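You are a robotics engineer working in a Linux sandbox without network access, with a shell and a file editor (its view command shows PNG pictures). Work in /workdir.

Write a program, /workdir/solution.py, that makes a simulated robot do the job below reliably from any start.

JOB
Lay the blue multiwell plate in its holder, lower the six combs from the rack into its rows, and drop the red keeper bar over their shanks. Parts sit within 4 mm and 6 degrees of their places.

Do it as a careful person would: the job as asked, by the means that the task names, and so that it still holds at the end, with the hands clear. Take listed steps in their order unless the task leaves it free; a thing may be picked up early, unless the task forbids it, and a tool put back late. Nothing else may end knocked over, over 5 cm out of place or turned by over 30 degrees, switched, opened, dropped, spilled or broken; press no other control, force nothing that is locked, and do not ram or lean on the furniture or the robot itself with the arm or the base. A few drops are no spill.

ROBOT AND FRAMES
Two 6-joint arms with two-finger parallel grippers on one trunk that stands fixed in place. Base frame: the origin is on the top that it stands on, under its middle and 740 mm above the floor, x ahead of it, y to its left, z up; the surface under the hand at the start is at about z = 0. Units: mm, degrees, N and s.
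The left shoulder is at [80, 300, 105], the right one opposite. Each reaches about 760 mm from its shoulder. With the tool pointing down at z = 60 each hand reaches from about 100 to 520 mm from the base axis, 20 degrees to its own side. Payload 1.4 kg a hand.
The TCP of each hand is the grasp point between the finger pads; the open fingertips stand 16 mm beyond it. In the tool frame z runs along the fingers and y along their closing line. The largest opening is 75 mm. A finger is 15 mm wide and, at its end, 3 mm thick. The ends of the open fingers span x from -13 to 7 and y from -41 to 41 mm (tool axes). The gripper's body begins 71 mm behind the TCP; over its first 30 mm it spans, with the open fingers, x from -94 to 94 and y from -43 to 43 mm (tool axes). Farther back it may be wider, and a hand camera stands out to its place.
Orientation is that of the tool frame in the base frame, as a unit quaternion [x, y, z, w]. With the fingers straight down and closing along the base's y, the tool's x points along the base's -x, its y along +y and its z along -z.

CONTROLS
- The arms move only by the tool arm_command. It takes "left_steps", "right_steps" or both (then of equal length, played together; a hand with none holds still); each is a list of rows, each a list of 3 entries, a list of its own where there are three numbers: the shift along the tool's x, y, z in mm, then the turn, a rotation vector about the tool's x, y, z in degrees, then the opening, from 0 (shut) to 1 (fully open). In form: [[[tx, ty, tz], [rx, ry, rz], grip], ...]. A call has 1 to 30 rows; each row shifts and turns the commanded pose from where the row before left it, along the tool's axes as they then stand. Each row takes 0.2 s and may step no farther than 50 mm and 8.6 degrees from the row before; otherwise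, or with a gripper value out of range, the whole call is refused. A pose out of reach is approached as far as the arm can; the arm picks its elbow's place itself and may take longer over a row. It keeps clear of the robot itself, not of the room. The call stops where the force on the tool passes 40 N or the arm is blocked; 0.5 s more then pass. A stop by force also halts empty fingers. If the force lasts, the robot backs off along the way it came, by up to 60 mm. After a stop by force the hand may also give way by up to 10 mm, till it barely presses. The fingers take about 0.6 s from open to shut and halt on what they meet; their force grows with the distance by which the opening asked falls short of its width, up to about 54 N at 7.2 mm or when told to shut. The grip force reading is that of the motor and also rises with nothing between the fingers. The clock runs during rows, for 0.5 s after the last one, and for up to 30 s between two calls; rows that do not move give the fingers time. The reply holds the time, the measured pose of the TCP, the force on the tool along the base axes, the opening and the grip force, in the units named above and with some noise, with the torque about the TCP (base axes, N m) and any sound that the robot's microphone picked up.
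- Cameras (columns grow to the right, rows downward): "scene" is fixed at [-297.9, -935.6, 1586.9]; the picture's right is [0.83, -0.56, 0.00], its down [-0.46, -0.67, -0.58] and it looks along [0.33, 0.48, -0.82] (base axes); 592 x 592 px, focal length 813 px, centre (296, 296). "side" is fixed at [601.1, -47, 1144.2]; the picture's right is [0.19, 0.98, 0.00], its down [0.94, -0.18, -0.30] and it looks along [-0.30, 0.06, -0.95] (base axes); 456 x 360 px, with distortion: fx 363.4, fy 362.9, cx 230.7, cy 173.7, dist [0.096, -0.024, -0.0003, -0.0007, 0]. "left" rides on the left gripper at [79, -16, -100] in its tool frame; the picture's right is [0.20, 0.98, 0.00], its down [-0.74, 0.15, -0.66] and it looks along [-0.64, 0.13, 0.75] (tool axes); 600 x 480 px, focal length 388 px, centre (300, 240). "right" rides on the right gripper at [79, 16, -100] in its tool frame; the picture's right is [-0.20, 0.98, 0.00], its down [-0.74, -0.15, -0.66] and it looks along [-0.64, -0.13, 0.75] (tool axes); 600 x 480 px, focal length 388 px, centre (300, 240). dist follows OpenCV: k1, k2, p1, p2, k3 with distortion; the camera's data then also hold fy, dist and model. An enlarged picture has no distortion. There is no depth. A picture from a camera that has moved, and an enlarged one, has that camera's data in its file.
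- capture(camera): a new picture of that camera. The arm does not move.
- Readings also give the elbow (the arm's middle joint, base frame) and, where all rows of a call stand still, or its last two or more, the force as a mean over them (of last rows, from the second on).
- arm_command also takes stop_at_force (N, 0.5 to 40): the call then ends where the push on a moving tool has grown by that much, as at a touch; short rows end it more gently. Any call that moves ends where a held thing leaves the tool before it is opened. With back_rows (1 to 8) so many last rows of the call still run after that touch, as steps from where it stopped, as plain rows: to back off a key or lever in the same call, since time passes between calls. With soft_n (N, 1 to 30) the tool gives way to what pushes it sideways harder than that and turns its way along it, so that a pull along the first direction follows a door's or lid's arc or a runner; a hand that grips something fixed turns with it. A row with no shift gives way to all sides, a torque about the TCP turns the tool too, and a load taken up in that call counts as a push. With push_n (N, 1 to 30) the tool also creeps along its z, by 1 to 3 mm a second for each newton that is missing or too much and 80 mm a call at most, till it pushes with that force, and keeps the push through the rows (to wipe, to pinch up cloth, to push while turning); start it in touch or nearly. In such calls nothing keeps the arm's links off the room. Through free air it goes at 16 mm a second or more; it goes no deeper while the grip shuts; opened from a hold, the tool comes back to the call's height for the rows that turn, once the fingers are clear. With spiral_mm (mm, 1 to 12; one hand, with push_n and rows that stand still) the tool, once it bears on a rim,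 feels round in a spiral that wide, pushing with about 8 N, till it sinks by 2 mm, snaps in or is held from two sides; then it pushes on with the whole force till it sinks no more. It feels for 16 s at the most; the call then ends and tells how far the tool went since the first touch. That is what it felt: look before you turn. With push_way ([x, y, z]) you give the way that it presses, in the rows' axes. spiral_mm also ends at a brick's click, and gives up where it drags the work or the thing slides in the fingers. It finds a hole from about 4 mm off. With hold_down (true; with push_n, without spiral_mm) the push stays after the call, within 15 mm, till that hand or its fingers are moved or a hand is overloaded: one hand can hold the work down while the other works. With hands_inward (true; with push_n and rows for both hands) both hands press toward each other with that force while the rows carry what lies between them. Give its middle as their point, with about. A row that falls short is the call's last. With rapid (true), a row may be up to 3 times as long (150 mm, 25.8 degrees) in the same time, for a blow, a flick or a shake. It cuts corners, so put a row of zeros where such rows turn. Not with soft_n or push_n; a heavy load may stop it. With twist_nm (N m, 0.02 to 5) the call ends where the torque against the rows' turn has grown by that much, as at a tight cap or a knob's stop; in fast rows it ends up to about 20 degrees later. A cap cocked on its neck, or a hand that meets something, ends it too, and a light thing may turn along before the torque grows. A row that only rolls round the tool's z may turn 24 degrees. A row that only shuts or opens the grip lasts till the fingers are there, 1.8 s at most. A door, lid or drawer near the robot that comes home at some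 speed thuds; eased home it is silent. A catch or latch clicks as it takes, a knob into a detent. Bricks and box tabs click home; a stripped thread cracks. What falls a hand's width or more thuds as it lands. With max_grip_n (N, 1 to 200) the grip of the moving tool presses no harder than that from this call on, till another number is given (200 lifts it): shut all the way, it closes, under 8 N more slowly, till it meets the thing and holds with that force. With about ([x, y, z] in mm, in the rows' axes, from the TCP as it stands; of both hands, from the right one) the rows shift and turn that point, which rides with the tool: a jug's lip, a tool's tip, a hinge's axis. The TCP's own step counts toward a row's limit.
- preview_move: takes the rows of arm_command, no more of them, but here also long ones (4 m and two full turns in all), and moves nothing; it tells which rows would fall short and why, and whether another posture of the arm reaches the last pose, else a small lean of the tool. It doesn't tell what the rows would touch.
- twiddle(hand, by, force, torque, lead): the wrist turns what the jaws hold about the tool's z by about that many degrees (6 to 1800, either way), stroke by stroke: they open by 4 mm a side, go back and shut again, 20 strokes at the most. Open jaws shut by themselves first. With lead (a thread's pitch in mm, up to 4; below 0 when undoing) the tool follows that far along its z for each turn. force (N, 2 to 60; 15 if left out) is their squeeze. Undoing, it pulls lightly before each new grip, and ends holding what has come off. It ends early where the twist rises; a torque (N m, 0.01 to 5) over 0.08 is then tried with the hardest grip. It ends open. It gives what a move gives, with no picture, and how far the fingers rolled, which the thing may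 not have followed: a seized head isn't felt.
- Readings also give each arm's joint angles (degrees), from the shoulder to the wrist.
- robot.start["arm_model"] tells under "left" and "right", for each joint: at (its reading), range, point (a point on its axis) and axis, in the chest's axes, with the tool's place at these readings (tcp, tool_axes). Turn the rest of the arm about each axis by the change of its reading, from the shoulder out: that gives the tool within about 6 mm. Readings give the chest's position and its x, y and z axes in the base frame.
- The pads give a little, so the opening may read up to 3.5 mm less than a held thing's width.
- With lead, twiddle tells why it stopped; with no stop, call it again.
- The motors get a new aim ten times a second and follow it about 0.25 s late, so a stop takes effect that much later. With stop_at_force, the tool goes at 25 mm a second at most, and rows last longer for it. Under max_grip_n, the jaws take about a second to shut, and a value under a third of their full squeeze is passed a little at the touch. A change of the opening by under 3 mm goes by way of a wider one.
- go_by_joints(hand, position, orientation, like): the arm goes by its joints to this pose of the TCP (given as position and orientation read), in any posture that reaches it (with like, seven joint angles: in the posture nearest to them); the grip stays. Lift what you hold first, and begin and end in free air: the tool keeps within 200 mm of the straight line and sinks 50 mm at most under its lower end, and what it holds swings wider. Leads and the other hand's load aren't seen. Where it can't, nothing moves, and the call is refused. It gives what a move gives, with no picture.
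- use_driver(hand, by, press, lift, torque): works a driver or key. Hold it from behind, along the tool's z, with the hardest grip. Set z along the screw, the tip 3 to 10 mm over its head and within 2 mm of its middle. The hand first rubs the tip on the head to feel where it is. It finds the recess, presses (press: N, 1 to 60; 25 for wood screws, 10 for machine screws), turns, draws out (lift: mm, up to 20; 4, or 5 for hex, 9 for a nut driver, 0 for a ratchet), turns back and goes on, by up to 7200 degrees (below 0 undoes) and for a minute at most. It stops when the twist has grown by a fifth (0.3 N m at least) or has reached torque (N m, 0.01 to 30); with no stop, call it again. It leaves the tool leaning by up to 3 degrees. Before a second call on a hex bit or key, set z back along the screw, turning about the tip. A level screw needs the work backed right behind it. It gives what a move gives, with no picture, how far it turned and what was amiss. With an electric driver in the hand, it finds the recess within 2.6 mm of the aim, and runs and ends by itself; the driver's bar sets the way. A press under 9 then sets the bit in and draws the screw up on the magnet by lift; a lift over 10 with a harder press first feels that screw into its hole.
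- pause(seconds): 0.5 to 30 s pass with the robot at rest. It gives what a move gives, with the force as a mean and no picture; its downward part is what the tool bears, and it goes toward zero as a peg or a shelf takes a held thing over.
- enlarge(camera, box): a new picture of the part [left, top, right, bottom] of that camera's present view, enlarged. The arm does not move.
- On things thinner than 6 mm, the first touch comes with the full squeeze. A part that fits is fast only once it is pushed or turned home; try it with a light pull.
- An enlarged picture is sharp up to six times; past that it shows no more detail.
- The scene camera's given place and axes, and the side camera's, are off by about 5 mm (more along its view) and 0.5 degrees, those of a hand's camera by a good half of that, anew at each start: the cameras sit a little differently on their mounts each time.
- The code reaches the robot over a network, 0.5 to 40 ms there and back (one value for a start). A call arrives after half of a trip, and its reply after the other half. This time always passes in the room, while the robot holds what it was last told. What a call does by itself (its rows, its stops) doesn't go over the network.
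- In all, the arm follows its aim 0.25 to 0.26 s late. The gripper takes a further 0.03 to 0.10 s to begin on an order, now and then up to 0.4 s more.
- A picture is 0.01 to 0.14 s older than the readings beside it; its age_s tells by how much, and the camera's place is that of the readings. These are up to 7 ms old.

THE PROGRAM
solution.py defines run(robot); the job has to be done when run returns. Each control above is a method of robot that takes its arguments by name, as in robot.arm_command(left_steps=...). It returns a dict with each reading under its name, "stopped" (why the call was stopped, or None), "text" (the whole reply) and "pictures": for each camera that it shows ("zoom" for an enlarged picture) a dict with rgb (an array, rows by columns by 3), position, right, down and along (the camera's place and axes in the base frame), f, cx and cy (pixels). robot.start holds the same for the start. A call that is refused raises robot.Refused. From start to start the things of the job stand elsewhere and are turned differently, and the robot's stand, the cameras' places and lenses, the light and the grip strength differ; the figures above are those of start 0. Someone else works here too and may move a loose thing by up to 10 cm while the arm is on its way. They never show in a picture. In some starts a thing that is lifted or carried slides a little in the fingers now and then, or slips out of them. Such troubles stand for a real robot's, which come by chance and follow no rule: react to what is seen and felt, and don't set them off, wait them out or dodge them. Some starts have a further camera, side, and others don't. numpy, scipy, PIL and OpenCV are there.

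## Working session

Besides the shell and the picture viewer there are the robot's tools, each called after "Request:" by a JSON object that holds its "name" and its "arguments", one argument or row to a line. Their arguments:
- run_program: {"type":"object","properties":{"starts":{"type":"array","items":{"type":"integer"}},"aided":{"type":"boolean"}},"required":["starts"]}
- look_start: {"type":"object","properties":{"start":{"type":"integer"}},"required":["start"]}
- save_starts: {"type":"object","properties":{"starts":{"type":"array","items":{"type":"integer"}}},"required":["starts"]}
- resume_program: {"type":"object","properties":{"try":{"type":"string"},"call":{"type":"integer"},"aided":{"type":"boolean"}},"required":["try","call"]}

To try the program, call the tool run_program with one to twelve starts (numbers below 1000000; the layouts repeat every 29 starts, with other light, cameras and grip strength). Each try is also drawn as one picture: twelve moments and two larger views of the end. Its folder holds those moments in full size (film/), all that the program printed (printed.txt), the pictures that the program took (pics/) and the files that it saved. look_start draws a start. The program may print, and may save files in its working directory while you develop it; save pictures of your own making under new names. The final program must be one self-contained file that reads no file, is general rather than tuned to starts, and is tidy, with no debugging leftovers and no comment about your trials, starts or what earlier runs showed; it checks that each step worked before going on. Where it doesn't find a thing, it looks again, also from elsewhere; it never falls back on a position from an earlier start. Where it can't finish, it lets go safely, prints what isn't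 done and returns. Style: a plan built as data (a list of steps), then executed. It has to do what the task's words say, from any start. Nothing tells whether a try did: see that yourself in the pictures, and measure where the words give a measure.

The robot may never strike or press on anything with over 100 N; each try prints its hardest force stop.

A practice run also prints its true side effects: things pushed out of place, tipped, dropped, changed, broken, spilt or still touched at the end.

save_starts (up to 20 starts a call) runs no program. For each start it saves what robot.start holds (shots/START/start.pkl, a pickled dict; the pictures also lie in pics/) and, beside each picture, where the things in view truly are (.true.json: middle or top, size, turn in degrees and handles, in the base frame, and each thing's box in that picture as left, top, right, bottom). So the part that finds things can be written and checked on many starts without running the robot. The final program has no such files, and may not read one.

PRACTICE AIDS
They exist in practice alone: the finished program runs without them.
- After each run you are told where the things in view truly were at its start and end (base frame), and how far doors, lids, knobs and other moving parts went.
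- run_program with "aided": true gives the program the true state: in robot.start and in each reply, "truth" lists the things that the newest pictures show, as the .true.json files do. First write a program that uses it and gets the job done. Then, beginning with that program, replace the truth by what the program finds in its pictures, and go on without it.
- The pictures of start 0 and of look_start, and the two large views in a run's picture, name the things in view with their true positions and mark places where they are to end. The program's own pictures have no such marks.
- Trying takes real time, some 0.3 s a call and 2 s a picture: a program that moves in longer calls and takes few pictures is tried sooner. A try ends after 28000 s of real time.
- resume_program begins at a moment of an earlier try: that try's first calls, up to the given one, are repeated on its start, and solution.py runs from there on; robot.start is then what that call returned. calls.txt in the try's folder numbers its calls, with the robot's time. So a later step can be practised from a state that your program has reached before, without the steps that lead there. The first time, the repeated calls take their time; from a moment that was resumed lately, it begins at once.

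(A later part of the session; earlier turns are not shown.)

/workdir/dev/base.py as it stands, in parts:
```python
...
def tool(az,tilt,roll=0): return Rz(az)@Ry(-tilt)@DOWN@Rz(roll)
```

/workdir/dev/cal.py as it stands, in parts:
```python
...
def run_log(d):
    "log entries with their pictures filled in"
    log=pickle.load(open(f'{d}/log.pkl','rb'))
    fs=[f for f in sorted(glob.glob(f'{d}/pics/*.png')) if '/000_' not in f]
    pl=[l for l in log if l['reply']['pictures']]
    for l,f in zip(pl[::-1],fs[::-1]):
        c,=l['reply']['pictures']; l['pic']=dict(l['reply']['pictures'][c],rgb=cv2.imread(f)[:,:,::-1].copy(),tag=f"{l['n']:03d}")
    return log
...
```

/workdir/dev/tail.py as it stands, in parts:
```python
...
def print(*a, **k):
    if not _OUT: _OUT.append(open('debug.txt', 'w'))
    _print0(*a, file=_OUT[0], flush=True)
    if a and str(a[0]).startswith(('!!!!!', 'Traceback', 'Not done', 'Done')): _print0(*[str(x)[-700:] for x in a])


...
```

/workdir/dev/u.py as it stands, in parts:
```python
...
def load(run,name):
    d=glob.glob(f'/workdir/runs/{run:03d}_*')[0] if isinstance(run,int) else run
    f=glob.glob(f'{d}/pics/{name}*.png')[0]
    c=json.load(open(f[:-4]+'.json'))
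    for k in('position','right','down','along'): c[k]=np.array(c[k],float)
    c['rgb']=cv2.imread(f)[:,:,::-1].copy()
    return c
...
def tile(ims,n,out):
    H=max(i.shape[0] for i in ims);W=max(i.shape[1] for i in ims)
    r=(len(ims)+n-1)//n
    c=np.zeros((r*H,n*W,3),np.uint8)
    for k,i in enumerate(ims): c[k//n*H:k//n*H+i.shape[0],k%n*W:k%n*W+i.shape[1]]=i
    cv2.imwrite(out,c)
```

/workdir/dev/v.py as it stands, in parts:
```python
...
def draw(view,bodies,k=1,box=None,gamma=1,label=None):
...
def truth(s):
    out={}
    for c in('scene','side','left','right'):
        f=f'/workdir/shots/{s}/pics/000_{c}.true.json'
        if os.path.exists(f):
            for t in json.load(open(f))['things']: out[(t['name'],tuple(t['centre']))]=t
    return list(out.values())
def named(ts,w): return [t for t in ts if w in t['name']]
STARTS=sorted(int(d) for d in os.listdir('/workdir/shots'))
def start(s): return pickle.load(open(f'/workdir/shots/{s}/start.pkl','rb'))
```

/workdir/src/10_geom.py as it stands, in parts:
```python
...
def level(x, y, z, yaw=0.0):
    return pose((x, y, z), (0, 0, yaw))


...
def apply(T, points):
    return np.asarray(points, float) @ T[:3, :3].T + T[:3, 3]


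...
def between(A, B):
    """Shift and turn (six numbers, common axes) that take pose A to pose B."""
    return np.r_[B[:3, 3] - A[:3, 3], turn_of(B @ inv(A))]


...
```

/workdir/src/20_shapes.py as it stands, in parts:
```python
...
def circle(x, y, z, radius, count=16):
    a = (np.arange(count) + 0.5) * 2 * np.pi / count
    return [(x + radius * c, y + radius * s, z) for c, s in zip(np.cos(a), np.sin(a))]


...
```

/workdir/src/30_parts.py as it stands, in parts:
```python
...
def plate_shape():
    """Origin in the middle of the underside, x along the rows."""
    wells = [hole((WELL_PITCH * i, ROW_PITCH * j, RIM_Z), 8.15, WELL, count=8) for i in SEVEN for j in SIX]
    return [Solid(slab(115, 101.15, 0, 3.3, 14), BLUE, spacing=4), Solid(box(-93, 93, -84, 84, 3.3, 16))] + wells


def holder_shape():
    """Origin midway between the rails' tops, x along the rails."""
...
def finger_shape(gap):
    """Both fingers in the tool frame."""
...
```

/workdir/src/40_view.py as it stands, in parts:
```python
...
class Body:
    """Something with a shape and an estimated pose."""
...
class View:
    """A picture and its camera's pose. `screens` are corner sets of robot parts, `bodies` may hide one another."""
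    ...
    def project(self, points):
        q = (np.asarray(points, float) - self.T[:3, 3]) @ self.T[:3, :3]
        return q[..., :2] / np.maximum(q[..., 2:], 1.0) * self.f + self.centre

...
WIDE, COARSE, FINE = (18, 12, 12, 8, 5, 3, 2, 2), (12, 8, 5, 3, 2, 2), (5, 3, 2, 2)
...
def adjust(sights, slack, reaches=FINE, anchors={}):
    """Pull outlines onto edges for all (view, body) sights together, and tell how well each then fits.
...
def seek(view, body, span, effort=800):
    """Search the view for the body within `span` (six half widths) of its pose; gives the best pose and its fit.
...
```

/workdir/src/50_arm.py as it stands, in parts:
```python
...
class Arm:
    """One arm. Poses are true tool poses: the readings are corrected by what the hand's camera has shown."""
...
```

```bash
cd /workdir/dev; cat > t2.py <<'E'
from cal import *
for s in STARTS:
    st=start(s); print(s,' | '.join(f"{c} {p['rgb'].shape[:2]} f{p['f']:.0f} {p['cx']:.0f},{p['cy']:.0f}{' D' if 'dist' in p else ''}" for c,p in st['pictures'].items()))
E
python t2.py; cat > t3.py <<'E'
from cal import *
class R: pass
for s,n in((0,7),(11,9),(7,9),(3,7)):
    d=f'/workdir/runs/013_start{s}'; l=[l for l in run_log(d) if l['n']==n][0]; st=pickle.load(open(d+'/state_2.pkl','rb')); side=l['args']['camera']
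    r=R(); r.start=pickle.load(open(d+'/start.pkl','rb')); arm=Arm(r,side); tool=l['learn'][0]['T']; mount=st['arms'][side]['mount'][1]
    H=Body('holder',holder_shape(),st['T']['holder'])
    for k in(.96,.98,1,1.02,1.04):
        pic=dict(l['pic'],f=l['pic']['f']*k)
        v=View(pic,tool@mount,[apply(tool,x.corners) for x in finger_shape(75)])
        T,f=seek(v,H,(10,10,10,3,3,3),200); b=Body('h',H.shape,T)
        for i in range(3): f,=adjust([(v,b)],{b:(30,30,30,9,9,9)},COARSE)
        print(s,side,k,f.hits,round(f.share,2),between(H.T,b.T))
E
python t3.py
```

```text
0 scene (592, 592) f813 296,296 | right (480, 600) f388 300,240 | left (480, 600) f388 300,240 | side (360, 456) f363 231,174 D
1 scene (592, 592) f577 296,296 | right (480, 600) f388 300,240 | left (480, 600) f388 300,240 | side (360, 456) f490 231,174 D
2 scene (592, 592) f529 296,296 | right (480, 600) f388 300,240 | left (480, 600) f388 300,240 | side (360, 456) f490 231,174 D
3 scene (592, 592) f556 296,296 | right (480, 600) f388 300,240 | left (480, 600) f388 300,240 | side (360, 456) f425 231,174 D
4 scene (592, 592) f605 296,296 | right (480, 600) f388 300,240 | left (480, 600) f388 300,240 | side (360, 456) f319 231,174 D
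5 scene (592, 592) f558 296,296 | right (480, 600) f388 300,240 | left (480, 600) f388 300,240 | side (360, 456) f309 231,174 D
6 scene (592, 592) f668 296,296 | right (480, 600) f388 300,240 | left (480, 600) f388 300,240 | side (360, 456) f383 231,174 D
7 scene (592, 592) f585 296,296 | right (480, 600) f388 300,240 | left (480, 600) f388 300,240 | side (360, 456) f391 231,174 D
8 scene (592, 592) f288 296,296 | right (480, 600) f388 300,240 | left (480, 600) f388 300,240 | side (360, 456) f490 231,174 D
10 scene (592, 592) f748 296,296 | right (480, 600) f388 300,240 | left (480, 600) f388 300,240 | side (360, 456) f329 231,174 D
11 scene (592, 592) f535 296,296 | right (480, 600) f388 300,240 | left (480, 600) f388 300,240 | side (360, 456) f311 231,174 D
12 scene (592, 592) f470 296,296 | right (480, 600) f388 300,240 | left (480, 600) f388 300,240 | side (360, 456) f391 231,174 D
13 scene (592, 592) f488 296,296 | right (480, 600) f388 300,240 | left (480, 600) f388 300,240 | side (360, 456) f490 231,174 D
15 scene (592, 592) f496 296,296 | right (480, 600) f388 300,240 | left (480, 600) f388 300,240 | side (360, 456) f374 231,174 D
16 scene (592, 592) f573 296,296 | right (480, 600) f388 300,240 | left (480, 600) f388 300,240 | side (360, 456) f313 231,174 D
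17 scene (592, 592) f534 296,296 | right (480, 600) f388 300,240 | left (480, 600) f388 300,240 | side (360, 456) f490 231,174 D
18 scene (592, 592) f565 296,296 | right (480, 600) f388 300,240 | left (480, 600) f388 300,240 | side (360, 456) f364 231,174 D
19 scene (592, 592) f252 296,296 | right (480, 600) f388 300,240 | left (480, 600) f388 300,240 | side (360, 456) f385 231,174 D
0 left 0.96 265 0.66 [-13.27   7.72   5.02   0.2    1.09  -0.54]
0 left 0.98 297 0.74 [-8.21  3.79  2.61  0.01  0.78 -0.59]
0 left 1 306 0.76 [-2.95 -0.39 -0.08 -0.13  0.43 -0.56]
0 left 1.02 292 0.73 [ 2.62 -4.64 -2.82 -0.29  0.18 -0.58]
0 left 1.04 269 0.67 [ 8.2  -8.7  -5.64 -0.57 -0.07 -0.62]
11 right 0.96 252 0.63 [-9.64 -8.36  4.95 -0.33  0.48  0.01]
11 right 0.98 278 0.69 [-4.65 -4.18  2.64 -0.27  0.42  0.03]
11 right 1 289 0.72 [-0.09 -0.12  0.17 -0.03  0.03 -0.04]
11 right 1.02 290 0.72 [ 4.65  4.11 -2.7   0.16 -0.39 -0.09]
11 right 1.04 276 0.68 [ 9.51  8.42 -5.69  0.31 -0.76 -0.1 ]
7 right 0.96 272 0.67 [-9.54 -8.95  3.91 -0.4   0.79  0.22]
7 right 0.98 295 0.73 [-4.82 -4.45  2.13 -0.28  0.47 -0.01]
7 right 1 305 0.76 [-0.19 -0.22  0.28 -0.06  0.03 -0.06]
7 right 1.02 305 0.76 [ 4.74  4.3  -2.01  0.14 -0.44 -0.1 ]
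7 right 1.04 288 0.71 [ 9.8   8.77 -4.19  0.33 -0.73 -0.16]
3 left 0.96 305 0.77 [-11.92   7.46   5.44   0.26   0.63  -0.15]
3 left 0.98 338 0.86 [-6.49  3.39  2.61  0.15  0.35 -0.08]
3 left 1 350 0.89 [-1.19 -0.53 -0.06 -0.01  0.03 -0.06]
3 left 1.02 340 0.87 [ 4.05 -4.42 -2.73 -0.22 -0.32 -0.03]
3 left 1.04 308 0.8 [ 9.39 -8.35 -5.62 -0.45 -0.61  0.04]
```

```bash
cd /workdir/dev; cat > t3.py <<'E'
from cal import *
class R: pass
ims=[]
for s,n in((0,7),(11,9)):
    d=f'/workdir/runs/013_start{s}'; l=[l for l in run_log(d) if l['n']==n][0]; st=pickle.load(open(d+'/state_2.pkl','rb')); side=l['args']['camera']
    tool=l['learn'][0]['T']; mount=st['arms'][side]['mount'][1]
    H=Body('holder',holder_shape(),st['T']['holder'])
    v=View(l['pic'],tool@mount,[apply(tool,x.corners) for x in finger_shape(75)])
    T,f=seek(v,H,(10,10,10,3,3,3),200); b=Body('h',H.shape,T)
    for i in range(3): f,=adjust([(v,b)],{b:(30,30,30,9,9,9)},COARSE)
    ims.append(draw(v,[b],3,(90,0,510,240)))
tile(ims,1,'/workdir/v/a.png')
E
python t3.py
```

```text
(no output)
```

View /workdir/v/a.png

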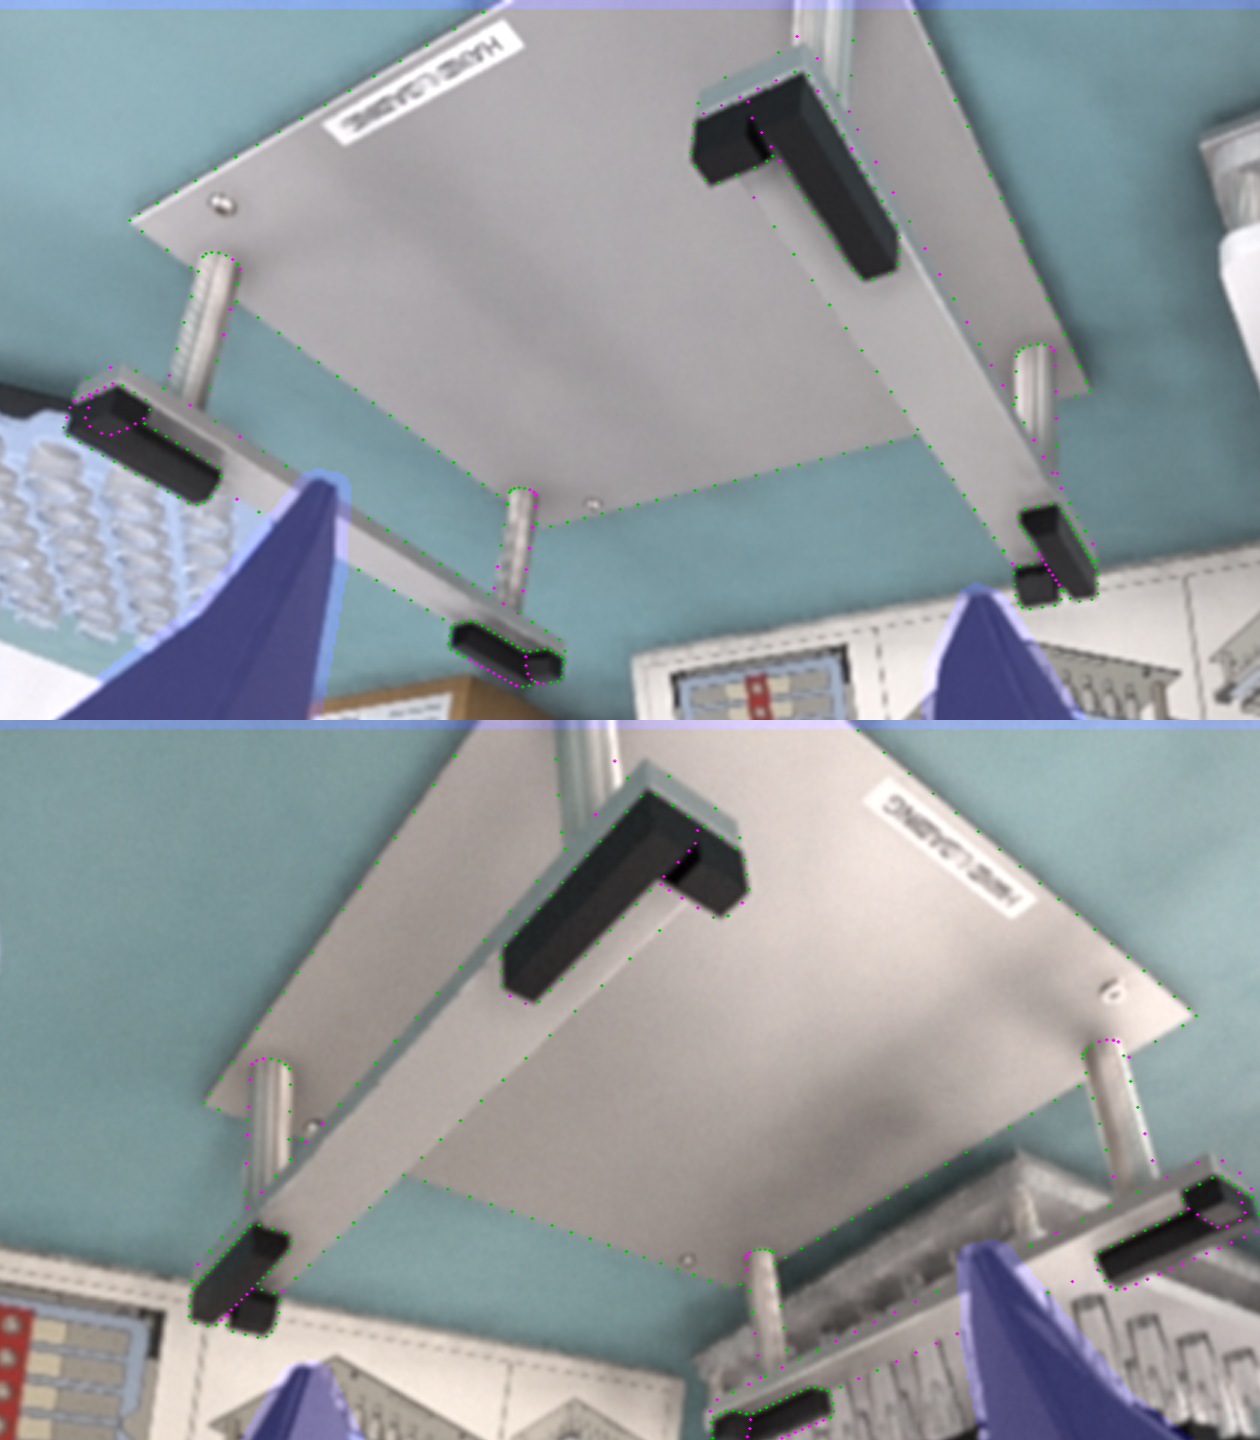

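```bash
cd /workdir; awk '/step 7/,0' runs/013_start5/debug.txt | cut -c1-150 | grep -v error; awk '/step 5/,0' runs/013_start10/debug.txt | cut -c1-150 | grep -v error | tail -22; for s in 3 5 6 8 10 11; do echo "$s: $(grep -h 'seek comb.*_left' runs/013_start$s/debug.txt | awk 'NR%2==1' | sed 's/.*left: //; s/\[.*off//; s/ [0-9.]*s$//' | awk '{gsub(/[][]/," "); printf "%s(%d,%d) ", $1,$2,$3}')"; done
```

```text
===== step 7 lower comb 5 into its row (after call 170)
171 t=206.3 l at [377.1 330.2 225. ] miss [ 0.1 -0.  -1.  -0.1  0.1 -0.4] gap 40.0 F [-0.2, -0.4, -1.2]  
172 t=207.2 l at [378.6 330.6 194.6] miss [ 1.6  0.3 -1.4 -0.1  0.6 -0.4] gap 40.0 F [0.9, 0.2, 0.6]  
   seek comb 5 in 173_left: 80/0.67 [398.8 371.9 10.9 | -1.0 -0.6 -14.1] off [19.4 41.4  2.9 -1.1 -0.3  0.5] 0.6s
   fit 173_left: comb 5 68/0.76 | cam [18.1 44.6  1.9 -1.1  0.3  0.5]
      comb 5 [395.7 372.6 8.0 | -0.9 0.0 -14.1] truth off [-2.1  0.7  0. ] yaw 0.9 tilt 2
174 t=209.4 l at [394.4 374.  164.5] miss [ 0.7 -0.3  1.5  0.2 -0.1 -0.1] gap 40.0 F [0.2, -1.1, 0.8]  
   seek comb 5 in 175_left: 39/0.72 [400.0 370.5 5.2 | -2.0 0.2 -14.1] off [ 4.4 -2.1 -2.8 -1.   0.5 -0. ] 0.5s
!!!!! Trouble in step 7 at call 175: the comb 5 isn't where it was
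===== step 5 lower comb 3 into its row (after call 135)
136 t=151.6 l at [272.  253.6 229.2] miss [ 1.6 -0.6  3.2 -0.1 -0.4 -0.1] gap 40.0 F [1.0, -1.4, 1.6]  
137 t=152.5 l at [269.8 253.7 199. ] miss [-0.5 -0.5  3.   0.1  0.3  0.1] gap 40.0 F [1.7, -1.1, 2.5]  
   seek comb 3 in 138_left: 166/0.88 [272.3 262.8 9.6 | -0.8 -0.2 -21.4] off [-0.5  8.6  1.6 -0.8  0.1  0.5] 0.5s
   fit 138_left: comb 3 164/0.87 | cam [ 0.4 10.6  0.9 -0.6  0.3  0.5]
      comb 3 [272.0 263.7 8.0 | -0.6 0.0 -21.4] truth off [-1.8  8.4  0. ] yaw 0.6 tilt 2
139 t=154.3 l at [270.4 263.7 165.1] miss [ 0.4 -1.2  2.1  0.3  0.   0.3] gap 40.0 F [0.0, -2.0, 0.2]  
140 t=155.2 l at [269.7 265.2 163.2] miss [-0.3  0.2  0.1 -0.2  0.2  0.1] gap 40.0 F [0.9, -0.2, 1.7]  
   seek comb 3 in 141_left: 198/0.85 [270.4 263.8 7.8 | -0.3 0.2 -21.5] off [-1.6  0.1 -0.2  0.3  0.1 -0.1] 0.4s
   fit 141_left: comb 3 199/0.85 | cam [-0.9 -1.1 -0.1  0.2 -0.1 -0.1]
      comb 3 [271.3 262.9 8.0 | -0.4 0.0 -21.5] truth off [-2.5  7.3  0. ] yaw 0.5 tilt 2
142 t=156.6 l at [269.9 264.2 164. ] miss [ 0.8  0.5  1.  -0.4 -0.1  0. ] gap 40.0 F [0.6, -0.9, 0.9]  
143 t=158.0 l at [268.1 264.9 141.2] miss [-1.1  1.1  0.1 -0.2  0.1 -0.1] gap 40.0 F [0.0, 0.2, -0.7]  
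144 t=158.9 l at [268.8 264.4 141.4] miss [-0.4  0.6  0.3 -0.2 -0.1 -0.2] gap 40.0 F [-0.5, 0.6, 0.2]  
145 t=160.4 l at [268.9 262.9 141.3] miss [-0.3 -0.9  0.3 -0.5 -0.  -0.4] gap 15.3 F [-1.3, 0.7, 1.4]  
146 t=163.4 l at [270.9 261.8 250.5] miss [0. 0. 0. 0. 0. 0.] gap 0.0 F [0.3, 0.0, -0.3] stopped in row 11 (left hand): the held thing left the tool; 
!!!!! Trouble in step 5 at call 146: the left arm was stopped: stopped in row 11 (left hand): the held thing left the tool; the commanded pose is now 
3: 128/0.78(3,3) 134/0.80(6,3) 85/0.76(1,44) 118/0.56(10,-35) 
5: 171/0.86(5,-2) 190/0.89(9,-2) 181/0.86(8,-1) 183/0.87(8,0) 80/0.67(19,41) 
6: 147/0.84(-7,1) 157/0.85(-5,-2) 186/0.81(4,38) 182/0.84(5,-12) 161/0.88(-2,-1) 188/0.83(-8,0) 
8: 194/0.89(13,1) 187/0.87(14,0) 174/0.82(13,1) 115/0.50(-1,43) 132/0.79(8,39) 37/0.18(48,13) 
10: 152/0.84(-2,7) 165/0.83(2,8) 166/0.88(0,8) 
11: 166/0.83(0,5) 177/0.84(2,3) 158/0.77(1,4) 156/0.75(2,5) 166/0.81(0,8) 173/0.84(0,8) 
```

```bash
cd /workdir/dev; cat > t3.py <<'E'
from cal import *
ims=[]
for s in(3,6):
    d=f'/workdir/runs/013_start{s}'; l=[l for l in run_log(d) if l['n']==11][0]
    p=named(truth(s),'multiwell')[0]; v=View(l['pic']); b=Body('plate',plate_shape(),level(*p['centre'][:2],35,p['yaw']))
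    b.T,f=seek(v,b,(20,20,0,0,0,3),100); print(f.share)
    k=8
    for sg in(1,-1):
        X,Y=np.meshgrid(np.arange(95,125,1/k),np.arange(-25,25,1/k))
        px=v.project(apply(b.T,np.dstack([sg*X,Y,X*0+2]))).astype(np.float32)
        im=cv2.remap(v.rgb[:,:,::-1].copy(),px,None,cv2.INTER_CUBIC)
        for x in range(95,125,5):
            for y in range(-25,25,5): cv2.circle(im,((x-95)*k,(y+25)*k),1+(x==115 or y==0),(0,0,255),-1)
        ims.append(im)
tile(ims,4,'/workdir/v/a.png')
E
python t3.py
```

```text
0.7316176470588235
0.7794117647058824
```

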